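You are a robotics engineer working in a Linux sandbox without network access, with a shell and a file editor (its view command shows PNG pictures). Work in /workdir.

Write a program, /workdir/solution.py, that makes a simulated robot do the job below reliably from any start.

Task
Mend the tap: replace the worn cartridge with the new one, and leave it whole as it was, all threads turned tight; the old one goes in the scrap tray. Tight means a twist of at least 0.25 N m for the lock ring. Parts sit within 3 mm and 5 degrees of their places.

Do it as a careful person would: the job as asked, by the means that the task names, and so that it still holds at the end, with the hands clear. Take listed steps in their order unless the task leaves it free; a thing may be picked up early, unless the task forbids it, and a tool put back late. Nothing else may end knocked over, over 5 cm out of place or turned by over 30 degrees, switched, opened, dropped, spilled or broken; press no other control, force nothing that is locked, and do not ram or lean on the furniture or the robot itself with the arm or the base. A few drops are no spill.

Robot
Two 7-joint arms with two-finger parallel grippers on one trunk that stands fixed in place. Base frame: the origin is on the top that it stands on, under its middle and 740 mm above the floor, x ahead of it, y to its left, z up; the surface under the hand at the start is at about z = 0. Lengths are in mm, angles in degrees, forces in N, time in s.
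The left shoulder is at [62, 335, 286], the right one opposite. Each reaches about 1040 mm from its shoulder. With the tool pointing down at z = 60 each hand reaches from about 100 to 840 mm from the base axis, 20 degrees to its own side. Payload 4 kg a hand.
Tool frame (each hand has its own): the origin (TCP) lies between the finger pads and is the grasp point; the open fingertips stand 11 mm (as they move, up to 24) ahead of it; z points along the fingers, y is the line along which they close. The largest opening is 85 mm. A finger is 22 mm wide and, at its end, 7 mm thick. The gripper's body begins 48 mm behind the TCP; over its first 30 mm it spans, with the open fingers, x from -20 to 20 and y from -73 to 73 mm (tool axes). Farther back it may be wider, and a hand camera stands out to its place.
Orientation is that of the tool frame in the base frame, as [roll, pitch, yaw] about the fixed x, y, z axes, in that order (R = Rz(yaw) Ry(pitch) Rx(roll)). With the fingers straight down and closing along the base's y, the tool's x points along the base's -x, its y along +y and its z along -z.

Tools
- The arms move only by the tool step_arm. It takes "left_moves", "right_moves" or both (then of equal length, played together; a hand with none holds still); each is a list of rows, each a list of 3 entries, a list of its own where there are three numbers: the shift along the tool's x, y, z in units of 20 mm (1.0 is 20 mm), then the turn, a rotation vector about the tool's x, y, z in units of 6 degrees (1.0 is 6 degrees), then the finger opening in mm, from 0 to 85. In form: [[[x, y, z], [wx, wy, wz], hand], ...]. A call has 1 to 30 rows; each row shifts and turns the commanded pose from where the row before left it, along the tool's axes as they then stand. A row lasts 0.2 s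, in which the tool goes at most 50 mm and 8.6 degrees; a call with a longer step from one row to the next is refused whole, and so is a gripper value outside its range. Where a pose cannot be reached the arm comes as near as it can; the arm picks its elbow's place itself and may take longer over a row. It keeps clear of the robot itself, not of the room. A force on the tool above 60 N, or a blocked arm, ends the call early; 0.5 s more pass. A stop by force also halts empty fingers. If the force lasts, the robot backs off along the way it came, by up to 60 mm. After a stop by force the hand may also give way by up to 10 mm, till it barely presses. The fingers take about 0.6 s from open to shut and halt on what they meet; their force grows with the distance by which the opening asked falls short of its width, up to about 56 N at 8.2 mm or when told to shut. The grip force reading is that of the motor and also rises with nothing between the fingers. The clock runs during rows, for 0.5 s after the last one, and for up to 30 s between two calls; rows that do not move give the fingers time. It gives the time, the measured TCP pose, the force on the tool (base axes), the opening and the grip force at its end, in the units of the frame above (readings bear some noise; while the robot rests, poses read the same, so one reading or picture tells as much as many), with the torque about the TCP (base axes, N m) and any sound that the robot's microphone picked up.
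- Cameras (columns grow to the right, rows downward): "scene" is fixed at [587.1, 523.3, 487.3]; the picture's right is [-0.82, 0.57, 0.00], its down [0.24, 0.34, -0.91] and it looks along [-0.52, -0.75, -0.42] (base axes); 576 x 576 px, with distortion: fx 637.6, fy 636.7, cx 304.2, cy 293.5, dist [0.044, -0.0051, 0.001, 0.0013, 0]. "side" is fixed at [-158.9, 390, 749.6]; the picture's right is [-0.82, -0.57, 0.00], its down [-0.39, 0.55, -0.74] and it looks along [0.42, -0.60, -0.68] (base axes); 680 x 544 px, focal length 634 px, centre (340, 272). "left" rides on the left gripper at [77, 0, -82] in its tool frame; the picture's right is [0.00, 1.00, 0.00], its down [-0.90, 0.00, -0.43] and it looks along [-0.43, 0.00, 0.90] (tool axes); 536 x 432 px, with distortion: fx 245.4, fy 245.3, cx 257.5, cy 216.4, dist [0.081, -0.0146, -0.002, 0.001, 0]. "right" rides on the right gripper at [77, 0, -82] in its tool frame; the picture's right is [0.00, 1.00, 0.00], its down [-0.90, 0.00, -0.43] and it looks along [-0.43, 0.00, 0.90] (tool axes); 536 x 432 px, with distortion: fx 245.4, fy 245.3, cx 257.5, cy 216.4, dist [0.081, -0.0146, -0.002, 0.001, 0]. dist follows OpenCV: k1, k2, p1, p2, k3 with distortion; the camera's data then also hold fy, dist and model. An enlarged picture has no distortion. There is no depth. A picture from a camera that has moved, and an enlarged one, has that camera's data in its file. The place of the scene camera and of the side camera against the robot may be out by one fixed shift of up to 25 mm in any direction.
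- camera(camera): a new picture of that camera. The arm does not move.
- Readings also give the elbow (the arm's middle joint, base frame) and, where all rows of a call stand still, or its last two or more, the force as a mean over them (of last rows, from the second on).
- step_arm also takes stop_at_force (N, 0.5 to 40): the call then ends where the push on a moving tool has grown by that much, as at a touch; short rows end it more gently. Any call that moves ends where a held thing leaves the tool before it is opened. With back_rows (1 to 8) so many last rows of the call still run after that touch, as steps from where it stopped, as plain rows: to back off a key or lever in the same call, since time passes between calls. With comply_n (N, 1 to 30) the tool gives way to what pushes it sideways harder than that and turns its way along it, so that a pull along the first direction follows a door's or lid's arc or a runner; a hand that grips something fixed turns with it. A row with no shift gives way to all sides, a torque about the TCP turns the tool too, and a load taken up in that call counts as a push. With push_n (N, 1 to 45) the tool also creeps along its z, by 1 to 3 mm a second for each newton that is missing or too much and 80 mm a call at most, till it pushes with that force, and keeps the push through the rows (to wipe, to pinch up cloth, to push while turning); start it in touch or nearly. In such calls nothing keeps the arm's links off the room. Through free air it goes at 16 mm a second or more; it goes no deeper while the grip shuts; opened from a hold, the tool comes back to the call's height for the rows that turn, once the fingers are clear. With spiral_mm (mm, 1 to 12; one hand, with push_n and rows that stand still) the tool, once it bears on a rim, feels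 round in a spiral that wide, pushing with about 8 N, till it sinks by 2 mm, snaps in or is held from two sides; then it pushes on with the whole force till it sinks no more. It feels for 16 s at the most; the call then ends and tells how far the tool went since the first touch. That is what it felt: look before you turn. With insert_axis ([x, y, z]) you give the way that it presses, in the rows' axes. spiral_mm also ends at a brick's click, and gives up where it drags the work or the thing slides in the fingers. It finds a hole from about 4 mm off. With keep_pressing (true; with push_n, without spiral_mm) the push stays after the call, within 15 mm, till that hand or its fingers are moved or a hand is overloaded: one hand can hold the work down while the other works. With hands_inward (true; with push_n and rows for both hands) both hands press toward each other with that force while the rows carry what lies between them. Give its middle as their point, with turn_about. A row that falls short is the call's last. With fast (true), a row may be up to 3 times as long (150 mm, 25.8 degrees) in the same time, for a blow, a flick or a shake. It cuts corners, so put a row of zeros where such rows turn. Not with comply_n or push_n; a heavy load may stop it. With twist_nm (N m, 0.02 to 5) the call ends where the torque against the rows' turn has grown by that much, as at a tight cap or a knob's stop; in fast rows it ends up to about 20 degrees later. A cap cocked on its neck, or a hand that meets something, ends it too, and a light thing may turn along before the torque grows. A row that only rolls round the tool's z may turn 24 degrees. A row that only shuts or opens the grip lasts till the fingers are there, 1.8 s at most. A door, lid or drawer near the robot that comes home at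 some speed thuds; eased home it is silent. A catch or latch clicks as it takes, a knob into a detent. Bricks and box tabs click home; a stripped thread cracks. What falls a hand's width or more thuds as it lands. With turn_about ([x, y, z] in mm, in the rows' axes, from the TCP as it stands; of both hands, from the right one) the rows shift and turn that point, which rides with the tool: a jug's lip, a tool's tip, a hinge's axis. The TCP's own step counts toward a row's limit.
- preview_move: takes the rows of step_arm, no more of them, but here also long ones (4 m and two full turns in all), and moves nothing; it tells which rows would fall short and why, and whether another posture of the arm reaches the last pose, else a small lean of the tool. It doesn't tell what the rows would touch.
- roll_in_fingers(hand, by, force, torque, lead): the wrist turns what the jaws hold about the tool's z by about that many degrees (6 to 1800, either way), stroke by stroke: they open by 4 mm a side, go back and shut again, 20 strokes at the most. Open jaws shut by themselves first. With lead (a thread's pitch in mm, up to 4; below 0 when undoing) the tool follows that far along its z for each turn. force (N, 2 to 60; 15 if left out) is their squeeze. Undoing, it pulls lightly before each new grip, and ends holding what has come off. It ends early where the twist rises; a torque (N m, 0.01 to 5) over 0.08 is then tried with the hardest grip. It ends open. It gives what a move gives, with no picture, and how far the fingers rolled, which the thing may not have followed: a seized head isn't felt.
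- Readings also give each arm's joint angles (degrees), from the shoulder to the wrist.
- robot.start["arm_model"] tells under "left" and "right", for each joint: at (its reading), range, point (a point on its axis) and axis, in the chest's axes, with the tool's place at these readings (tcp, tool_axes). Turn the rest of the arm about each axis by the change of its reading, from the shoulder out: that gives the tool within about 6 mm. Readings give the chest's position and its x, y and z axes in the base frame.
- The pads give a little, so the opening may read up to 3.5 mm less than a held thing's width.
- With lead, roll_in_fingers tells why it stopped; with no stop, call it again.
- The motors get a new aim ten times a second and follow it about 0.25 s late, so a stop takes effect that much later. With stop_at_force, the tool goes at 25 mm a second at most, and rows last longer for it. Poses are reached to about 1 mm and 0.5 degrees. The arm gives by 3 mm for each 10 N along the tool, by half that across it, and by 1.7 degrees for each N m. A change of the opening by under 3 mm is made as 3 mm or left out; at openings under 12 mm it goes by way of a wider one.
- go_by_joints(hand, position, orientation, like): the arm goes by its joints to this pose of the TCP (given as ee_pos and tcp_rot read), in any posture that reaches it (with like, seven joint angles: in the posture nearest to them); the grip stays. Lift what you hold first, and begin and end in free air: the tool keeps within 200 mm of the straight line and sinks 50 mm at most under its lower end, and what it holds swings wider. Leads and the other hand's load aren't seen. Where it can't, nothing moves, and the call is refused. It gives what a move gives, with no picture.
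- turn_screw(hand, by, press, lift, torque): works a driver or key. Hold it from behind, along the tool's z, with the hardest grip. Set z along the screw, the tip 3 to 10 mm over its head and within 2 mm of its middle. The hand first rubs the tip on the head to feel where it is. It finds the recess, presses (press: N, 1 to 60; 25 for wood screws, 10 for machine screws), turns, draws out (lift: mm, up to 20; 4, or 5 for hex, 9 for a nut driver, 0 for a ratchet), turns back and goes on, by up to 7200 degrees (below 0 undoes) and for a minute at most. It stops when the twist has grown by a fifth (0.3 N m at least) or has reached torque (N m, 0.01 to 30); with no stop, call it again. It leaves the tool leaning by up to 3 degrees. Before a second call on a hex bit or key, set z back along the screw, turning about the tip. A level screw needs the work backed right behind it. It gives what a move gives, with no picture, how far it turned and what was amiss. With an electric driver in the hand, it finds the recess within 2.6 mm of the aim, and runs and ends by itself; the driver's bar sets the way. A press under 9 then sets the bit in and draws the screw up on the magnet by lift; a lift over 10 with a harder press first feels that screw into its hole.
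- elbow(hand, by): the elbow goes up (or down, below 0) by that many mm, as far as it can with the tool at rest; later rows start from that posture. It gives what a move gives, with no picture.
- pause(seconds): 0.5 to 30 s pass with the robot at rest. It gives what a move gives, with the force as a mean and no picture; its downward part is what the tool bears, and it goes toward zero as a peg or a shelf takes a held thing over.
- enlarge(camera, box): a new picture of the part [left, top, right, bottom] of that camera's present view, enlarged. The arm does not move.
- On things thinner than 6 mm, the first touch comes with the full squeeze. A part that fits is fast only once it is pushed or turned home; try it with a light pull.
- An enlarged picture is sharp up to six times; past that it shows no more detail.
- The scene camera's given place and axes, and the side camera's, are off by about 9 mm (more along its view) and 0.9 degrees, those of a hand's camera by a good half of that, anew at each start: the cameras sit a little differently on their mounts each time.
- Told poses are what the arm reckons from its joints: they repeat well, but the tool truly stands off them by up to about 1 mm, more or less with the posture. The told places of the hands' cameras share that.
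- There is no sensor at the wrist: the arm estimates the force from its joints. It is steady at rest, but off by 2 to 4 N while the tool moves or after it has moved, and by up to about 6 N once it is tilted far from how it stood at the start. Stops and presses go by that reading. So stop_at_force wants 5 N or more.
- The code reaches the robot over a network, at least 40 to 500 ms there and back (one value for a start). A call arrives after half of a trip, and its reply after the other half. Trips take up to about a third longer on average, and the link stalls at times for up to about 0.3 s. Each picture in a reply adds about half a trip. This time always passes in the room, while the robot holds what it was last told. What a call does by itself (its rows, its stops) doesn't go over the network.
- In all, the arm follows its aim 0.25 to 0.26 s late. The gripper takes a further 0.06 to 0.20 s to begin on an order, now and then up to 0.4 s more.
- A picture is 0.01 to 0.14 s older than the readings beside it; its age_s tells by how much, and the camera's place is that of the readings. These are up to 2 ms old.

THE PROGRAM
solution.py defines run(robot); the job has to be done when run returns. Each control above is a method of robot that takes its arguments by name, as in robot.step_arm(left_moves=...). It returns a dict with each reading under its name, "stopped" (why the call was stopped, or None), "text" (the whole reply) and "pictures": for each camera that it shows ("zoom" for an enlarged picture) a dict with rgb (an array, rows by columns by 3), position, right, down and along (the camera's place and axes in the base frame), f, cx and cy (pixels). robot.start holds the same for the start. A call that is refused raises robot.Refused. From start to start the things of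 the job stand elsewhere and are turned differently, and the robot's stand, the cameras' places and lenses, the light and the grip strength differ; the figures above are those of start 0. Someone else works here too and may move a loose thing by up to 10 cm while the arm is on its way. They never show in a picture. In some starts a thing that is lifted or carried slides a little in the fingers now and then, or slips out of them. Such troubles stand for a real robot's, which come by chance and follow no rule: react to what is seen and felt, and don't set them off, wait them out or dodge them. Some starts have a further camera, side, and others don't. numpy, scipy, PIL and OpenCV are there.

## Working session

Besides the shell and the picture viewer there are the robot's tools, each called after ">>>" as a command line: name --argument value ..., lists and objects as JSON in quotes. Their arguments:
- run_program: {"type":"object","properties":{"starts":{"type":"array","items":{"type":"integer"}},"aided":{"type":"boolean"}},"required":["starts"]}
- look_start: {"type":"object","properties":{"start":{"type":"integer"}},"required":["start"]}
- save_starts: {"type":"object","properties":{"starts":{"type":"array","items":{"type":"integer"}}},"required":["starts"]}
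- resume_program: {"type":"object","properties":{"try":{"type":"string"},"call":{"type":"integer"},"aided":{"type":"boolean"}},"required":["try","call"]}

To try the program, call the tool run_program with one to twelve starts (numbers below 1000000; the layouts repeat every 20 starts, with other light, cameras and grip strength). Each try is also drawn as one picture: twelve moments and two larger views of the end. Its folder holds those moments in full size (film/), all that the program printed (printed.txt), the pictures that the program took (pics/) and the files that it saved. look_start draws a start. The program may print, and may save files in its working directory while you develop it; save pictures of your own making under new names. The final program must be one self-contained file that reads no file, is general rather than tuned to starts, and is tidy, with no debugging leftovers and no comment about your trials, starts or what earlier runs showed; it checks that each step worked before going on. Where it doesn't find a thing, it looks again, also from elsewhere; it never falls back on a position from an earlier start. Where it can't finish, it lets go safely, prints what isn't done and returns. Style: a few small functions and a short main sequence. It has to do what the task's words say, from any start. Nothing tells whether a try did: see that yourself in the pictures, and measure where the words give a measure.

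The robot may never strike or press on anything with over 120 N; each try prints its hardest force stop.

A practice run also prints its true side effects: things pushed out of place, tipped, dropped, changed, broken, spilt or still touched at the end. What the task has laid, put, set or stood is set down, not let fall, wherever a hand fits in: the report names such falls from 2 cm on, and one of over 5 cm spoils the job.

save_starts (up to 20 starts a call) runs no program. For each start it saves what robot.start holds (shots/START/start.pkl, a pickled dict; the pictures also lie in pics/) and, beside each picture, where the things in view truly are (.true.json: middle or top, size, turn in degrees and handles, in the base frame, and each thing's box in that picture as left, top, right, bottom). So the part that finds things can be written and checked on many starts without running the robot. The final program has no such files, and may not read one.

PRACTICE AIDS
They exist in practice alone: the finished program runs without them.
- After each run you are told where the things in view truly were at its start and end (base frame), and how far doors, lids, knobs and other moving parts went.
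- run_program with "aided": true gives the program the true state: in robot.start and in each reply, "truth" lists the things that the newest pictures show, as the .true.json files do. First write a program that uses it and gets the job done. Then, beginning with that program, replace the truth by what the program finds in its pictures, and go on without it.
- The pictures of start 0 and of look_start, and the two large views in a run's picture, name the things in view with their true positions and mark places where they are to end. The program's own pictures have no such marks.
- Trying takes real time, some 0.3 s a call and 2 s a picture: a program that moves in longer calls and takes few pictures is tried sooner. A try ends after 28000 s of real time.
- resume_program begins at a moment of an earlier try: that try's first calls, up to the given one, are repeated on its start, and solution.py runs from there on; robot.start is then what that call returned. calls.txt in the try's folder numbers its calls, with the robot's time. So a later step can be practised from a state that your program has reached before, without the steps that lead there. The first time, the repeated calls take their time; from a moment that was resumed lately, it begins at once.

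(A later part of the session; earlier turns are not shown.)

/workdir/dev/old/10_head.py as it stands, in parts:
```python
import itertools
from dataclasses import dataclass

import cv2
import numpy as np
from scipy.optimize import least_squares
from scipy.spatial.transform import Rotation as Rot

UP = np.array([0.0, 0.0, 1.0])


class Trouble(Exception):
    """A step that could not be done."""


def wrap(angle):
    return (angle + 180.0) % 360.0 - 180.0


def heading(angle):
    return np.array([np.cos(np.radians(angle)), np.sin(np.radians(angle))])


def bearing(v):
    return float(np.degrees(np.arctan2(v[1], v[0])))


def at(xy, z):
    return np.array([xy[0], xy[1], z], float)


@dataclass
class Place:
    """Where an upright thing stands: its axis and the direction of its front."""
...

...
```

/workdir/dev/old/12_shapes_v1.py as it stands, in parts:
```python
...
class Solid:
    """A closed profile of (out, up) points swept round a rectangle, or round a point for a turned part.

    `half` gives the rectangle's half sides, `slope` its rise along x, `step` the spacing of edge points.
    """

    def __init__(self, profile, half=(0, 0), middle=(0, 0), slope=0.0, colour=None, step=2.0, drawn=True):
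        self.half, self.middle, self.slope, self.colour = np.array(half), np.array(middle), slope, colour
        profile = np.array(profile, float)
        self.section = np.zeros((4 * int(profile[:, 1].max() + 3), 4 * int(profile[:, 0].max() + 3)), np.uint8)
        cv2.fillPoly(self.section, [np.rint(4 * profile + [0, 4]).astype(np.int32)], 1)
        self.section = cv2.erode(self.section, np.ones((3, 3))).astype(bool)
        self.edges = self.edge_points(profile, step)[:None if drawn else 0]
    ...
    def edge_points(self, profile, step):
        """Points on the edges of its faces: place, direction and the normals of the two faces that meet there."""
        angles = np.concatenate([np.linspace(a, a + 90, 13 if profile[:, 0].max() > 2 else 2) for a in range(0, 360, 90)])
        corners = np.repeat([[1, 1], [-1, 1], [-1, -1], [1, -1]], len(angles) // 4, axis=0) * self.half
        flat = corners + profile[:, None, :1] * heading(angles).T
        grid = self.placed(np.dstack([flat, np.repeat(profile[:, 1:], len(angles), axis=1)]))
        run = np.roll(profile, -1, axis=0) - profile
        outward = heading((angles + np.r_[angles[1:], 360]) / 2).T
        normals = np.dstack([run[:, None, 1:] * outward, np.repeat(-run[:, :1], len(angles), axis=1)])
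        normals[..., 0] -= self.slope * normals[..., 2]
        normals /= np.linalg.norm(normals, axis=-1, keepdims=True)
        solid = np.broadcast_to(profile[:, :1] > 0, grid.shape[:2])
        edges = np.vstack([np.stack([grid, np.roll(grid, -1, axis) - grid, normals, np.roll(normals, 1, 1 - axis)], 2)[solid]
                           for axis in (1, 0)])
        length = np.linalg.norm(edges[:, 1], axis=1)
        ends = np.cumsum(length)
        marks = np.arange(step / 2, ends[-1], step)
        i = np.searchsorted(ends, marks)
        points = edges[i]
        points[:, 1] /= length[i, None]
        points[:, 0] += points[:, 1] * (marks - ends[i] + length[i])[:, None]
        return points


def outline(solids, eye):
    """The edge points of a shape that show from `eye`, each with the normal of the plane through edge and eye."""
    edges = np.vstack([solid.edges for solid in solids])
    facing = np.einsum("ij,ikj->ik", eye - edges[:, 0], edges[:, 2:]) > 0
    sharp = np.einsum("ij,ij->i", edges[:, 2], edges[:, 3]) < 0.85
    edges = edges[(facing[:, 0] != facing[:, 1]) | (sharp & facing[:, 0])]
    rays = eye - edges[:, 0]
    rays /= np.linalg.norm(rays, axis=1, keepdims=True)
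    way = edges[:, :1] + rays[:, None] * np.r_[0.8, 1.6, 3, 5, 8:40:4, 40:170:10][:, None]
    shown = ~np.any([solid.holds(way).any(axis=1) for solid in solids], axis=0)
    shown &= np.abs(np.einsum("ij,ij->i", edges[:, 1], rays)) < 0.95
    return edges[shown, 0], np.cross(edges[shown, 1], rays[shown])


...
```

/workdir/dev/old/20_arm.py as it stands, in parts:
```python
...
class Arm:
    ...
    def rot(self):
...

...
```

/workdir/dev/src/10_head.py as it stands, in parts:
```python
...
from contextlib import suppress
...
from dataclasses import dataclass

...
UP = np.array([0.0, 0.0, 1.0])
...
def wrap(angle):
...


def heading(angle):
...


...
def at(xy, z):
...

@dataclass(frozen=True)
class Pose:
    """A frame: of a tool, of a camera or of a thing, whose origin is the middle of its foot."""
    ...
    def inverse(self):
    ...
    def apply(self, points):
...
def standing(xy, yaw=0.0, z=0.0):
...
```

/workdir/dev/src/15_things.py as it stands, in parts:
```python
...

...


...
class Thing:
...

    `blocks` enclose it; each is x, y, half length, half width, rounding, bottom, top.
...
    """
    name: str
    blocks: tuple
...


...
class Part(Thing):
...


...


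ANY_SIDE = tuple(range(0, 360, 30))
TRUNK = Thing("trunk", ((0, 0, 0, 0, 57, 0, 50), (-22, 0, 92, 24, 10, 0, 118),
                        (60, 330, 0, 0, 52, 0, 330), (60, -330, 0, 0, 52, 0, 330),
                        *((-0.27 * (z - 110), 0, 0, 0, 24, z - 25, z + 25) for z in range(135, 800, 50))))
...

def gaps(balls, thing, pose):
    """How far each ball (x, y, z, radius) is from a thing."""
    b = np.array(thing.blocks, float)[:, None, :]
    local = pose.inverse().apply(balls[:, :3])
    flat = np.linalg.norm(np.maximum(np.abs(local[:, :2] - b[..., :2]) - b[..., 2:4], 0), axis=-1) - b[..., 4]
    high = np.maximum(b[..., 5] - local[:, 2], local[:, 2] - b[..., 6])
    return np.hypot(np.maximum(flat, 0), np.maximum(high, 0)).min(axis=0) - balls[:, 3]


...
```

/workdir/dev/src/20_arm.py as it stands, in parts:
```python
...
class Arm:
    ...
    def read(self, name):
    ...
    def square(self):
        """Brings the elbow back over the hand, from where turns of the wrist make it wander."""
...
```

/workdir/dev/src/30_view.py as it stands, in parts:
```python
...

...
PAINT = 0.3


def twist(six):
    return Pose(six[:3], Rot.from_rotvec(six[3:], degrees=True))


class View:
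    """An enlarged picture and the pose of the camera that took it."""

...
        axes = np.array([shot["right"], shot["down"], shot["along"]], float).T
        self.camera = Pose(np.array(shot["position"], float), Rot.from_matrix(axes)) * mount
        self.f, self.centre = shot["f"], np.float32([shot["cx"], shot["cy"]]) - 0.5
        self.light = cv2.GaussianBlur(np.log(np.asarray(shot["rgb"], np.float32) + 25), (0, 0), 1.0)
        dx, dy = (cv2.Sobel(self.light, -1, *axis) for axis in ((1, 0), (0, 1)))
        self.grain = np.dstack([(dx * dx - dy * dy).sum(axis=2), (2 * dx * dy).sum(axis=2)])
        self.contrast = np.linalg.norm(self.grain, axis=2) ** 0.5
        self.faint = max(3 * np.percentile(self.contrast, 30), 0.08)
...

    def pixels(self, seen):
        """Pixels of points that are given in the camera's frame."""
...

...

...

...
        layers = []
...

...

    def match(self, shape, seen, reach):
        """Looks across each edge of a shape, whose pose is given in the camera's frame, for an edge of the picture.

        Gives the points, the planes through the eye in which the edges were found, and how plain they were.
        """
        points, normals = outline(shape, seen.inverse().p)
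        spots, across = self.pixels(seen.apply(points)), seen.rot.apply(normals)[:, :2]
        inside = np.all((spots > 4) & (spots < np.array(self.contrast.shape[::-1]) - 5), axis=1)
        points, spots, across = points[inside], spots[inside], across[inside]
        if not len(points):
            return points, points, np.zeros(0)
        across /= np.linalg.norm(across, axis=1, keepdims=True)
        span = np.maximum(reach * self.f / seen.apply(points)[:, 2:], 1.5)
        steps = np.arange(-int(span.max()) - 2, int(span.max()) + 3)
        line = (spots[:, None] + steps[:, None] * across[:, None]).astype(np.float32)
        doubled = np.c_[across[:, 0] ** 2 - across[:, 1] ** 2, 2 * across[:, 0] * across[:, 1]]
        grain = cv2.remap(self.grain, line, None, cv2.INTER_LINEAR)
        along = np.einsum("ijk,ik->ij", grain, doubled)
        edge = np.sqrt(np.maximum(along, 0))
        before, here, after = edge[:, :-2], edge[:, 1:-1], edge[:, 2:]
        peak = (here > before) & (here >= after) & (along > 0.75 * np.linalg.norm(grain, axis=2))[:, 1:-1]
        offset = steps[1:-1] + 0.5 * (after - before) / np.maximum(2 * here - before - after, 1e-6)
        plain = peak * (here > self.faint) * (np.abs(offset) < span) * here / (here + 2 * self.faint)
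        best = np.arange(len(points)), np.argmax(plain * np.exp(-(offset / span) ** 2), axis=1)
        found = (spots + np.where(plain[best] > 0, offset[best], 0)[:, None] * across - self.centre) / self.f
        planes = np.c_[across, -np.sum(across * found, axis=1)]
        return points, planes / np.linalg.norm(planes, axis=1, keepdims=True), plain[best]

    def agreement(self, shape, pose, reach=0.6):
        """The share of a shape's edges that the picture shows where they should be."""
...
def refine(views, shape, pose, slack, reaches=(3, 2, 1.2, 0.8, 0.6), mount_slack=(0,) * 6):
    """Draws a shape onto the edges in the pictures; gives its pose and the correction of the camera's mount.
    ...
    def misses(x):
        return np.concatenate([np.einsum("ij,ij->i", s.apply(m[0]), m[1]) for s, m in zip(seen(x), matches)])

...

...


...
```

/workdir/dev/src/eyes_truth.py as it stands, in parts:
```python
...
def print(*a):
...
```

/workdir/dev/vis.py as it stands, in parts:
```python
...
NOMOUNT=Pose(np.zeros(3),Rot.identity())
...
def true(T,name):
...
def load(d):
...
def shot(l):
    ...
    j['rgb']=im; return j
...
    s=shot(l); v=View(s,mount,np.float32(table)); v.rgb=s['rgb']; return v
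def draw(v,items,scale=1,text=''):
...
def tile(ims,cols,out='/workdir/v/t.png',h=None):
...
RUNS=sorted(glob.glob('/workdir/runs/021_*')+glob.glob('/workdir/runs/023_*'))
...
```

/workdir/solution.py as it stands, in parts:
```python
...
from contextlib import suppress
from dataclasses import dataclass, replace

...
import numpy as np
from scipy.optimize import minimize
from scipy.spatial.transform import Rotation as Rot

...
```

View /workdir/v/t.png

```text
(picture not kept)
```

```bash
cd /workdir; cp dev/src/12_shapes.py dev/old/12_shapes_v1.py; cat > dev/src/12_shapes.py <<'EOF'


# ---------------------------------------------------------------- shapes

class Solid:
    """A closed profile of (out, up) points swept round a rectangle, or round a point for a turned part.

    `half` gives the rectangle's half sides, `slope` its rise along x, `step` the spacing of edge points.
    """

    def __init__(self, profile, colour=None, half=(0, 0), middle=(0, 0), slope=0.0, step=2.0):
        profile = np.array(profile, float)
        self.colour, self.half, self.slope = colour, np.array(half), slope
        self.origin, self.axes = at(middle, profile[:, 1].min() - 1), np.eye(3)
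        profile[:, 1] -= self.origin[2]
        width, height = profile.max(axis=0)
        section = np.zeros((int(4 * height) + 8, int(4 * width) + 8), np.uint8)
        cv2.fillPoly(section, [np.rint(4 * profile).astype(np.int32)], 1)
        self.section = cv2.erode(section, np.ones((3, 3))) > 0
        self.edges = self.edge_points(profile, step)
        size = self.half + width
        trial = self.placed(np.random.default_rng(0).uniform([*-size, 0], [*size, height], (600, 3)))
        self.flesh = trial[self.holds(trial)][:40 if colour else 0]

    def placed(self, points):
        return self.origin + points + self.slope * points[..., :1] * UP

    def moved(self, pose):
        other = copy(self)
        other.origin, other.axes = pose.apply(self.origin), pose.rot.as_matrix() @ self.axes
        other.flesh, other.edges = pose.apply(self.flesh), self.edges @ pose.rot.as_matrix().T
        other.edges[:, 0] += pose.p
        return other

    def holds(self, points):
        x, y, z = np.moveaxis((points - self.origin) @ self.axes, -1, 0)
        out = np.hypot(np.maximum(np.abs(x) - self.half[0], 0), np.maximum(np.abs(y) - self.half[1], 0))
        rows, columns = self.section.shape
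        return self.section[np.clip(4 * (z - self.slope * x) + 0.5, 0, rows - 1).astype(int),
                            np.minimum(4 * out + 0.5, columns - 1).astype(int)]

    def edge_points(self, profile, step):
        """Points on the edges of its faces: place, direction and the normals of the two faces that meet there."""
        n = 13 if profile[:, 0].max() > 2 else 2
        angles = np.concatenate([np.linspace(a, a + 90, n) for a in range(0, 360, 90)])
        corners = np.repeat([[1, 1], [-1, 1], [-1, -1], [1, -1]], n, axis=0) * self.half
        flat = corners + profile[:, None, :1] * heading(angles).T
        grid = self.placed(np.dstack([flat, np.repeat(profile[:, 1:], 4 * n, axis=1)]))
        run = np.roll(profile, -1, axis=0) - profile
        outward = heading((angles + np.r_[angles[1:], 360]) / 2).T
        normals = np.dstack([run[:, None, 1:] * outward, np.repeat(-run[:, :1], 4 * n, axis=1)])
        normals[..., 0] -= self.slope * normals[..., 2]
        normals /= np.linalg.norm(normals, axis=-1, keepdims=True)
        edges = np.vstack([np.stack([grid, np.roll(grid, -1, way) - grid, normals, np.roll(normals, 1, 1 - way)], 2)
                           [profile[:, 0] > 0] for way in (1, 0)]).reshape(-1, 4, 3)
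        length = np.linalg.norm(edges[:, 1], axis=1)
        ends = np.cumsum(length)
        marks = np.arange(step / 2, ends[-1], step)
        i = np.searchsorted(ends, marks)
        points = edges[i]
        points[:, 1] /= length[i, None]
        points[:, 0] += points[:, 1] * (marks - ends[i] + length[i])[:, None]
        return points


def outline(shape, eye, most=2000):
    """The edge points of some solids that show from `eye`, each with the normal of the plane through edge and eye."""
    edges = np.vstack([solid.edges for solid in shape])
    facing = np.einsum("ij,ikj->ik", eye - edges[:, 0], edges[:, 2:]) > 0
    sharp = np.einsum("ij,ij->i", edges[:, 2], edges[:, 3]) < 0.85
    edges = edges[(facing[:, 0] != facing[:, 1]) | (sharp & facing[:, 0])]
    edges = edges[np.linspace(0, len(edges) - 1, min(most, len(edges))).astype(int)]
    rays = eye - edges[:, 0]
    rays /= np.linalg.norm(rays, axis=1, keepdims=True)
    way = edges[:, :1] + rays[:, None] * np.r_[0.8, 1.6, 3, 5, 8:40:4, 40:160:10][:, None]
    shown = ~np.any([solid.holds(way).any(axis=1) for solid in shape], axis=0)
    shown &= np.abs(np.einsum("ij,ij->i", edges[:, 1], rays)) < 0.95
    return edges[shown, 0], np.cross(edges[shown, 1], rays[shown])


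def post(radius, bottom, top):
    return [(0, bottom), (radius, bottom), (radius, top), (0, top)]
EOF
python3 - <<'EOF'
p='/workdir/dev/src/15_things.py'; s=open(p).read()
a=s.index('@dataclass(frozen=True)\nclass Thing'); b=s.index('def gaps(')
s=s[:a]+'''def resting(height=0.0, roll=0.0, pitch=0.0):
    return Pose(height * UP, Rot.from_euler("xy", [roll, pitch], degrees=True))


@dataclass(frozen=True, eq=False)
class Thing:
    """Its origin is the middle of its foot; its x axis points to the spout, the handle or the rib.

    `blocks` enclose it; each is x, y, half length, half width, rounding, bottom, top.
    `shape` is what it looks like, `rests` are the ways in which it can lie on the table.
    """
    name: str
    blocks: tuple
    shape: tuple = ()
    rests: tuple = (resting(),)


@dataclass(frozen=True, eq=False)
class Part(Thing):
    width: float = 0.0      # between the fingers
    tips: float = 0.0       # height of the fingertips over its foot when it is held
    seat: float = 0.0       # height of its foot in the tap
    front: float = 0.0      # direction of its x axis in the tap
    turns: tuple = ()       # sides on which the camera may be when it is held


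def cartridge(name, colour):
    return Part(name, ((0, 0, 0, 0, 20, 0, 21), (0, 0, 0, 0, 20, 21, 42), (0, 0, 0, 0, 12, 42, 71)),
                (Solid(post(17.5, 1.4, 40.5), colour), Solid(post(12, 40.5, 54.5)),
                 Solid(post(0.8, 54.5, 70.7), half=(3.7, 3.7), step=1),
                 Solid(post(0.6, 4, 39), half=(1.5, 2.6), middle=(17.9, 0))),
                (resting(), resting(17.5, 90)), width=10, tips=56.5, seat=70, front=-90, turns=(0, 90, 270, 180))


ANY_SIDE = tuple(range(0, 360, 30))
TRUNK = Thing("trunk", ((0, 0, 0, 0, 57, 0, 50), (-22, 0, 92, 24, 10, 0, 118),
                        (60, 330, 0, 0, 52, 0, 330), (60, -330, 0, 0, 52, 0, 330),
                        *((-0.27 * (z - 110), 0, 0, 0, 24, z - 25, z + 25) for z in range(135, 800, 50))))
TAP = Thing("tap", ((5, 0, 77, 54, 0, 0, 18), (0, 0, 0, 0, 30, 0, 110), (64, 0, 64, 17, 0, 45, 92)),
            (Solid([(0, 0), (1.5, 0), (1.5, 16.5), (0.01, 18), (0, 18)], "grey", (75.5, 52.5), (5, 0), step=4),
             Solid([(0, 18), (31, 18), (31, 20.7), (28, 21.7), (28, 97.8), (22, 99.3), (22, 110.6), (18.7, 110.6),
                    (18.7, 70), (0, 70)]),
             Solid(post(1, 62, 79.5), half=(47.5, 14.3), middle=(73.5, 0), slope=0.21, step=4)))
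TRAY = Thing("scrap tray", ((0, 0, 55, 55, 0, 0, 30),),
             (Solid([(0, 0), (8, 0), (10, 30), (7.5, 30), (5.5, 4), (0, 4)], "red", (44, 39), step=4),))
LEAFLET = Thing("leaflet", tuple((z / 4, 0, 97 - z / 4, 210, 0, z, z + 22) for z in range(0, 264, 22)),
                (Solid(post(1, 129, 133), "grey", (65, 209), (-31, 0), slope=2, step=12),))
LEVER = Part("lever", ((0, 0, 0, 0, 24, 0, 27), *((x, 0, 0, 0, 14, 15, 38) for x in (35, 57, 79))),
             (Solid([(0, 1), (24, 1), (24, 18), (21, 25.2), (0, 25.2)], "grey"),
              Solid(post(1, 22, 29.7), "grey", (36, 8.55), (53.7, 0), slope=0.13),
              *(Solid(post(2.65, 24.5, 25.8), middle=(9, y), step=1) for y in (4, -4))),
             (resting(), resting(27, 180, -5), resting(24, 90, 9), resting(24, -90, 9)),
             width=48, tips=2.0, seat=125, turns=(180, 0))
DOME = Part("dome", ((0, 0, 0, 0, 28, 0, 24),),
            (Solid([(26, -0.9), (28, -0.9), (28, 12), (27.3, 20.2), (24.8, 22.3), (21, 23.7), (13.9, 24.3),
                    (13.9, 19.3), (26, 18.3)], "grey"),),
            (resting(), resting(24, 180), resting(28, 90)), width=56, tips=3.0, seat=98, turns=ANY_SIDE)
RING = Part("lock ring", ((0, 0, 0, 0, 25, 0, 15),),
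            (Solid([(22, -0.5), (25.15, -0.5), (25.15, 13.6), (24.5, 15), (13.3, 15), (13.3, 11), (22, 11)], "brass"),),
            (resting(), resting(15, 180), resting(25, 90)), width=50, tips=2.0, seat=100, turns=ANY_SIDE)
NEW, WORN = cartridge("new cartridge", "blue"), cartridge("worn cartridge", "tan")


'''+s[b:]
open(p,'w').write(s)
p='/workdir/dev/src/10_head.py'; s=open(p).read()
s=s.replace('from dataclasses import dataclass, replace','from copy import copy\nfrom dataclasses import dataclass').replace('from scipy.optimize import minimize\n','')
open(p,'w').write(s)
p='/workdir/dev/src/30_view.py'; s=open(p).read()
s=s.replace('- PIXEL','- 0.5')
s=s.replace('''    def __init__(self, shot, mount):
''','''    def __init__(self, shot, mount, table):
''').replace('''        self.faint = max(3 * np.percentile(self.contrast, 30), 0.08)
''','''        self.faint = max(3 * np.percentile(self.contrast, 30), 0.08)
        self.tint = self.light[..., ::2] - self.light[..., 1:2] - table
''')
s=s.replace('''    def match(self, shape''','''    def look_up(self, layers, which, seen):
        """The values that layers of the picture's size have at points in the camera's frame; 0 outside."""
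        column, row = np.moveaxis(self.pixels(seen) + 1.5, -1, 0)
        return layers[which, np.clip(row, 0, layers.shape[1] - 1).astype(int),
                      np.clip(column, 0, layers.shape[2] - 1).astype(int)]

    def colours(self):
        """A layer for each of COLOURS; they are told by how their tint differs from the table's."""
        red, blue = np.moveaxis(self.tint, -1, 0)
        pink = red + 0.55 * blue
        return np.pad([(abs(pink) < 0.06) & (abs(blue - 0.05) < 0.18), (abs(pink - 0.16) < 0.1) & (blue > -0.08),
                       blue - red > 0.35, (red > 0.45) & (blue > -0.08), (red > 0.14) & (abs(blue + 0.17) < 0.13),
                       blue < -0.3], ((0, 0), (1, 1), (1, 1)))

    def nearness(self, blur):
        """A layer for each of eight directions: how near a pixel is to an edge that runs that way."""
        angle = np.arctan2(self.grain[..., 1], self.grain[..., 0])
        dx, dy = (np.int16(1000 * self.contrast * part(angle / 2)) for part in (np.cos, np.sin))
        edges = cv2.Canny(dx, dy, 1000 * self.faint, 2000 * self.faint, L2gradient=True) > 0
        layers = []
        for direction in np.arange(8) * np.pi / 4:
            distance = cv2.distanceTransform(np.uint8(~(edges & (np.cos(angle - direction) > 0.8))), cv2.DIST_L2, 3)
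            near = np.exp(-0.5 * (np.minimum(distance, 99) / blur) ** 2)
            layers.append(near - 0.7 * cv2.blur(near, (int(10 * blur) | 1,) * 2))
        return np.pad(layers, ((0, 0), (1, 1), (1, 1)))

    def scan(self, shape, poses, shifts, blur):
        """How well the picture shows a shape, to within `blur`, at each pose moved by each shift."""
        distance = np.median([np.linalg.norm(pose.p - self.camera.p) for pose in poses])
        layers = np.vstack([self.nearness(max(blur * self.f / distance, 1)), self.colours()])
        flesh = np.vstack([solid.flesh for solid in shape])
        paint = [8 + COLOURS.index(solid.colour) for solid in shape for _ in solid.flesh]
        shifts, scores = self.camera.rot.inv().apply(shifts).astype(np.float32), []
        for pose in poses:
            seen = self.camera.inverse() * pose
            points, normals = outline(shape, seen.inverse().p, 140)
            across = seen.rot.apply(normals)
            which = np.r_[np.rint(np.arctan2(across[:, 1], across[:, 0]) * 8 / np.pi).astype(int) % 8, paint]
            values = self.look_up(layers, which[:, None], np.float32(seen.apply(np.r_[points, flesh]))[:, None] + shifts)
            scores.append(values[:len(points)].mean(axis=0) + PAINT * values[len(points):].mean(axis=0))
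        return np.array(scores)

    def match(self, shape''')
s=s.replace('''def twist(six):''','''COLOURS = ("table", "grey", "blue", "red", "tan", "brass")
PAINT = 0.3


def twist(six):''')
s=s.replace('np.array([shot["cx"], shot["cy"]]) - 0.5','np.float32([shot["cx"], shot["cy"]]) - 0.5')
s+='''

def grid(radius, step):
    """Level shifts that fill a square."""
    line = np.arange(-radius + step / 2, radius, step)
    return np.array([(x, y, 0) for x in line for y in line])


def likeliest(views, shape, poses, shifts, blur, count):
    """The poses, each moved by its best shift, at which the pictures show most of a shape."""
    scores = sum(view.scan(shape, poses, shifts, blur) for view in views)
    return [Pose(poses[i].p + shifts[scores[i].argmax()], poses[i].rot) for i in np.argsort(-scores.max(axis=1))[:count]]
'''
open(p,'w').write(s)
p='/workdir/dev/vis.py'; s=open(p).read()
s=s.replace("def view(l,mount=NOMOUNT):\n    s=shot(l); v=View(s,mount)","def view(l,mount=NOMOUNT,table=(-.04,-.11)):\n    s=shot(l); v=View(s,mount,np.float32(table))")
s+='''PARTS={p.name:p for p in (LEVER,DOME,RING,NEW,WORN,TRAY,TAP,LEAFLET)}
def tapshape(names): return TAP.shape+tuple(s.moved(standing((0,0),PARTS[n].front,PARTS[n].seat)) for n in names for s in PARTS[n].shape)
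ALL=['worn cartridge','lock ring','dome','lever']
def tableref(log):
    P=grid(200,20)*[1,2,1]+[300,-100,0]; out=[]
    for l in log[:3]:
        v=view(l,table=(0,0)); u=v.pixels(v.camera.inverse().apply(P)).astype(int); ok=(u>0).all(1)&(u<[536,260]).all(1); out.append(v.tint[u[ok,1],u[ok,0]])
    return np.median(np.vstack(out),0)
def err(p,q): return np.r_[p.p-q.p,wrap(p.yaw-q.yaw)]
'''
open(p,'w').write(s)
EOF
cat > v/s1.py <<'EOF'
import sys; sys.path.insert(0,'/workdir/dev')
from vis import *
ims=[]
for d in RUNS[int(sys.argv[1])::int(sys.argv[2])]:
    log=load(d); ref=tableref(log); V=[view(l,table=ref) for l in log[:3]]; T=log[3]['truth']; out=[]; items=[]; t=time.time()
    for thing,shape,xs,ys,yaws,step in((TAP,tapshape(ALL),(200,400),(-300,-100,100,300),range(0,360,12),10),(TRAY,TRAY.shape,(100,300,500),(-500,-300,-100,100,300,500),range(0,180,20),10),
        (LEAFLET,LEAFLET.shape,(500,700),(-300,-100,100,300),range(-42,43,6),16),(NEW,NEW.shape,(0,200,400),(-500,-300,-100,100,300),(0,),5)):
        poses=[standing((x,y),a) for x in xs for y in ys for a in yaws]
        c=likeliest(V,shape,poses,grid(100,step),step*.7,4)
        r=[refine(V,shape,p,(10,10,0,0,0,8),(step*1.5,step,step*.6))[0] for p in c]; ag=[np.mean([v.agreement(shape,p,5) for v in V]) for p in r]
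        p=r[int(np.argmax(ag))]; e=err(p,true(T,thing.name)); out.append(f'{thing.name[:5]} {e[[0,1,3]].round()} {np.round(ag,2)}'); items.append((shape,p))
    print(d[-3:],*out,round(time.time()-t,1)); ims+=[draw(v,items) for v in V]
tile(ims[:6],3)
EOF
export OMP_NUM_THREADS=1 OPENBLAS_NUM_THREADS=1; python3 v/s1.py 0 2 > v/o1 & python3 v/s1.py 1 2; wait; cat v/o1
```

```text
101 tap [-3.  3.  0.] [0.55 0.57 0.31 0.41] scrap [ 6. -4. -5.] [0.5  0.49 0.47 0.45] leafl [ 8.  2. -1.] [0.62 0.44 0.38 0.55] new c [ 176.  156. -178.] [0.4  0.42 0.34 0.28] 9.0
103 tap [-4. -6.  0.] [0.48 0.46 0.32 0.26] scrap [ 4. -4.  4.] [0.37 0.5  0.34 0.42] leafl [31.  2.  0.] [0.55 0.56 0.48 0.38] new c [ 129.  -32. -180.] [0.31 0.31 0.31 0.13] 9.1
105 tap [-1. -1. -2.] [0.7  0.71 0.44 0.52] scrap [ 2.  1. -2.] [0.78 0.72 0.8  0.67] leafl [ 5.  1. -0.] [0.6  0.55 0.54 0.39] new c [ 2. -0.  6.] [0.4  0.37 0.3  0.35] 8.4
107 tap [-3.  0. -1.] [0.71 0.69 0.46 0.49] scrap [ 1. -2.  2.] [0.85 0.71 0.85 0.64] leafl [-2.  1. -0.] [0.66 0.54 0.39 0.4 ] new c [ 3. -2. 35.] [0.41 0.31 0.35 0.36] 8.2
110 tap [-1. -2. -0.] [0.73 0.72 0.51 0.33] scrap [ 1. -5. -1.] [0.88 0.88 0.66 0.52] leafl [ 2. -0.  1.] [0.77 0.68 0.68 0.43] new c [  3.  -1. 172.] [0.53 0.35 0.23 0.23] 9.4
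115 tap [ 2. -0.  1.] [0.63 0.59 0.49 0.33] scrap [ 5. -1. -1.] [0.45 0.49 0.54 0.4 ] leafl [16. -0.  1.] [0.71 0.64 0.58 0.44] new c [ -1.   1. -53.] [0.45 0.41 0.37 0.33] 8.1
111 tap [-5.  3.  0.] [0.5  0.52 0.46 0.5 ] scrap [ 5.  2. -1.] [0.57 0.53 0.57 0.5 ] leafl [ 4. 10.  2.] [0.61 0.55 0.53 0.42] new c [ 186.  287. -169.] [0.29 0.29 0.35 0.33] 8.7
114 tap [-6. 16.  2.] [0.46 0.44 0.46 0.45] scrap [ 3. -5.  1.] [0.5  0.56 0.56 0.37] leafl [ 1. -6. -3.] [0.44 0.42 0.46 0.34] new c [ -7.  -4. -44.] [0.35 0.29 0.29 0.3 ] 8.7
117 tap [ 3.  3. -0.] [0.62 0.63 0.44 0.46] scrap [ 7.  6. -1.] [0.67 0.64 0.56 0.69] leafl [7. 2. 0.] [0.67 0.61 0.59 0.39] new c [  86.  213. -113.] [0.34 0.38 0.3  0.32] 7.5
119 tap [-1. -1. -0.] [0.74 0.75 0.53 0.39] scrap [ 1. -2. -1.] [0.77 0.92 0.9  0.69] leafl [ 9. -1.  0.] [0.71 0.65 0.63 0.37] new c [  -2.    1. -179.] [0.48 0.35 0.34 0.39] 7.9
122 tap [ 5. -4.  1.] [0.51 0.53 0.32 0.36] scrap [ 6. -4. -1.] [0.6  0.67 0.67 0.62] leafl [5. 3. 2.] [0.56 0.48 0.61 0.44] new c [184. 142. -40.] [0.35 0.42 0.22 0.36] 8.0
135 tap [ 5. -5. -1.] [0.56 0.57 0.36 0.29] scrap [ 7. -8. -0.] [0.56 0.49 0.45 0.54] leafl [11. -1. -1.] [0.54 0.62 0.5  0.36] new c [ -2.  -4. -65.] [0.43 0.38 0.36 0.35] 7.6
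100 tap [-4.  4. -1.] [0.6  0.6  0.31 0.4 ] scrap [ 3.  0. -3.] [0.68 0.69 0.73 0.69] leafl [6. 0. 1.] [0.64 0.66 0.66 0.63] new c [299. 236. 114.] [0.35 0.4  0.26 0.33] 8.4
102 tap [-8.  0.  1.] [0.47 0.55 0.38 0.28] scrap [ -3.   4. -89.] [0.62 0.59 0.58 0.63] leafl [ 1.  3. -2.] [0.64 0.63 0.55 0.51] new c [375. 216. -84.] [0.29 0.26 0.41 0.31] 8.5
104 tap [-2. -4. -4.] [0.55 0.55 0.4  0.36] scrap [ 5. -0.  2.] [0.64 0.63 0.56 0.65] leafl [ 5. -4.  0.] [0.61 0.49 0.43 0.45] new c [-268.  -88. -166.] [0.31 0.23 0.29 0.33] 8.0
106 tap [-1.  1.  1.] [0.71 0.7  0.7  0.7 ] scrap [-3. -3.  0.] [0.61 0.66 0.67 0.57] leafl [ 0.  2. -0.] [0.72 0.54 0.55 0.53] new c [  -3.   -2. -117.] [0.5  0.32 0.37 0.35] 8.2
108 tap [ 2. -7. -1.] [0.58 0.58 0.43 0.35] scrap [ 7. -2.  1.] [0.77 0.68 0.74 0.62] leafl [ 8. -2.  0.] [0.7  0.57 0.62 0.5 ] new c [ -2.  -6. -49.] [0.39 0.36 0.29 0.32] 7.5
112 tap [-1.  2. -1.] [0.71 0.7  0.4  0.36] scrap [-0.  1. -1.] [0.73 0.85 0.82 0.54] leafl [ 2.  1. -1.] [0.71 0.56 0.72 0.71] new c [ -1.   2. 147.] [0.45 0.37 0.33 0.34] 7.4
109 tap [ 0.  4. -1.] [0.6  0.59 0.32 0.32] scrap [6. 3. 2.] [0.58 0.57 0.49 0.54] leafl [5. 3. 0.] [0.62 0.62 0.6  0.34] new c [118. 219. 147.] [0.36 0.37 0.3  0.31] 8.5
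113 tap [ 2. -5. -1.] [0.53 0.51 0.47 0.45] scrap [14.  1. -2.] [0.48 0.55 0.43 0.46] leafl [  7. -10.  -3.] [0.65 0.52 0.46 0.68] new c [  6.   0. 160.] [0.38 0.3  0.29 0.29] 7.7
116 tap [ 4. -1.  2.] [0.51 0.52 0.52 0.49] scrap [ 7. -3. -1.] [0.62 0.69 0.66 0.51] leafl [ 7. -2. -1.] [0.59 0.56 0.45 0.33] new c [ 1. -3. 24.] [0.34 0.31 0.23 0.3 ] 7.4
118 tap [-5. -8. -4.] [0.42 0.29 0.28 0.4 ] scrap [11. -3.  2.] [0.58 0.62 0.52 0.43] leafl [10.  8.  0.] [0.49 0.61 0.48 0.44] new c [-40. 269. -99.] [0.32 0.34 0.29 0.3 ] 8.4
120 tap [ 0. -3. -0.] [0.72 0.71 0.44 0.31] scrap [ 3. -0.  0.] [0.85 0.62 0.87 0.59] leafl [10. -0.  2.] [0.6  0.61 0.57 0.53] new c [  2.  -4. 115.] [0.55 0.33 0.3  0.27] 8.2
130 tap [ 3.  1. -0.] [0.66 0.66 0.38 0.42] scrap [ 7. -0. -1.] [0.76 0.6  0.78 0.59] leafl [ 5.  1. -0.] [0.74 0.75 0.45 0.68] new c [ -0.   0. 176.] [0.44 0.34 0.3  0.35] 8.1
```

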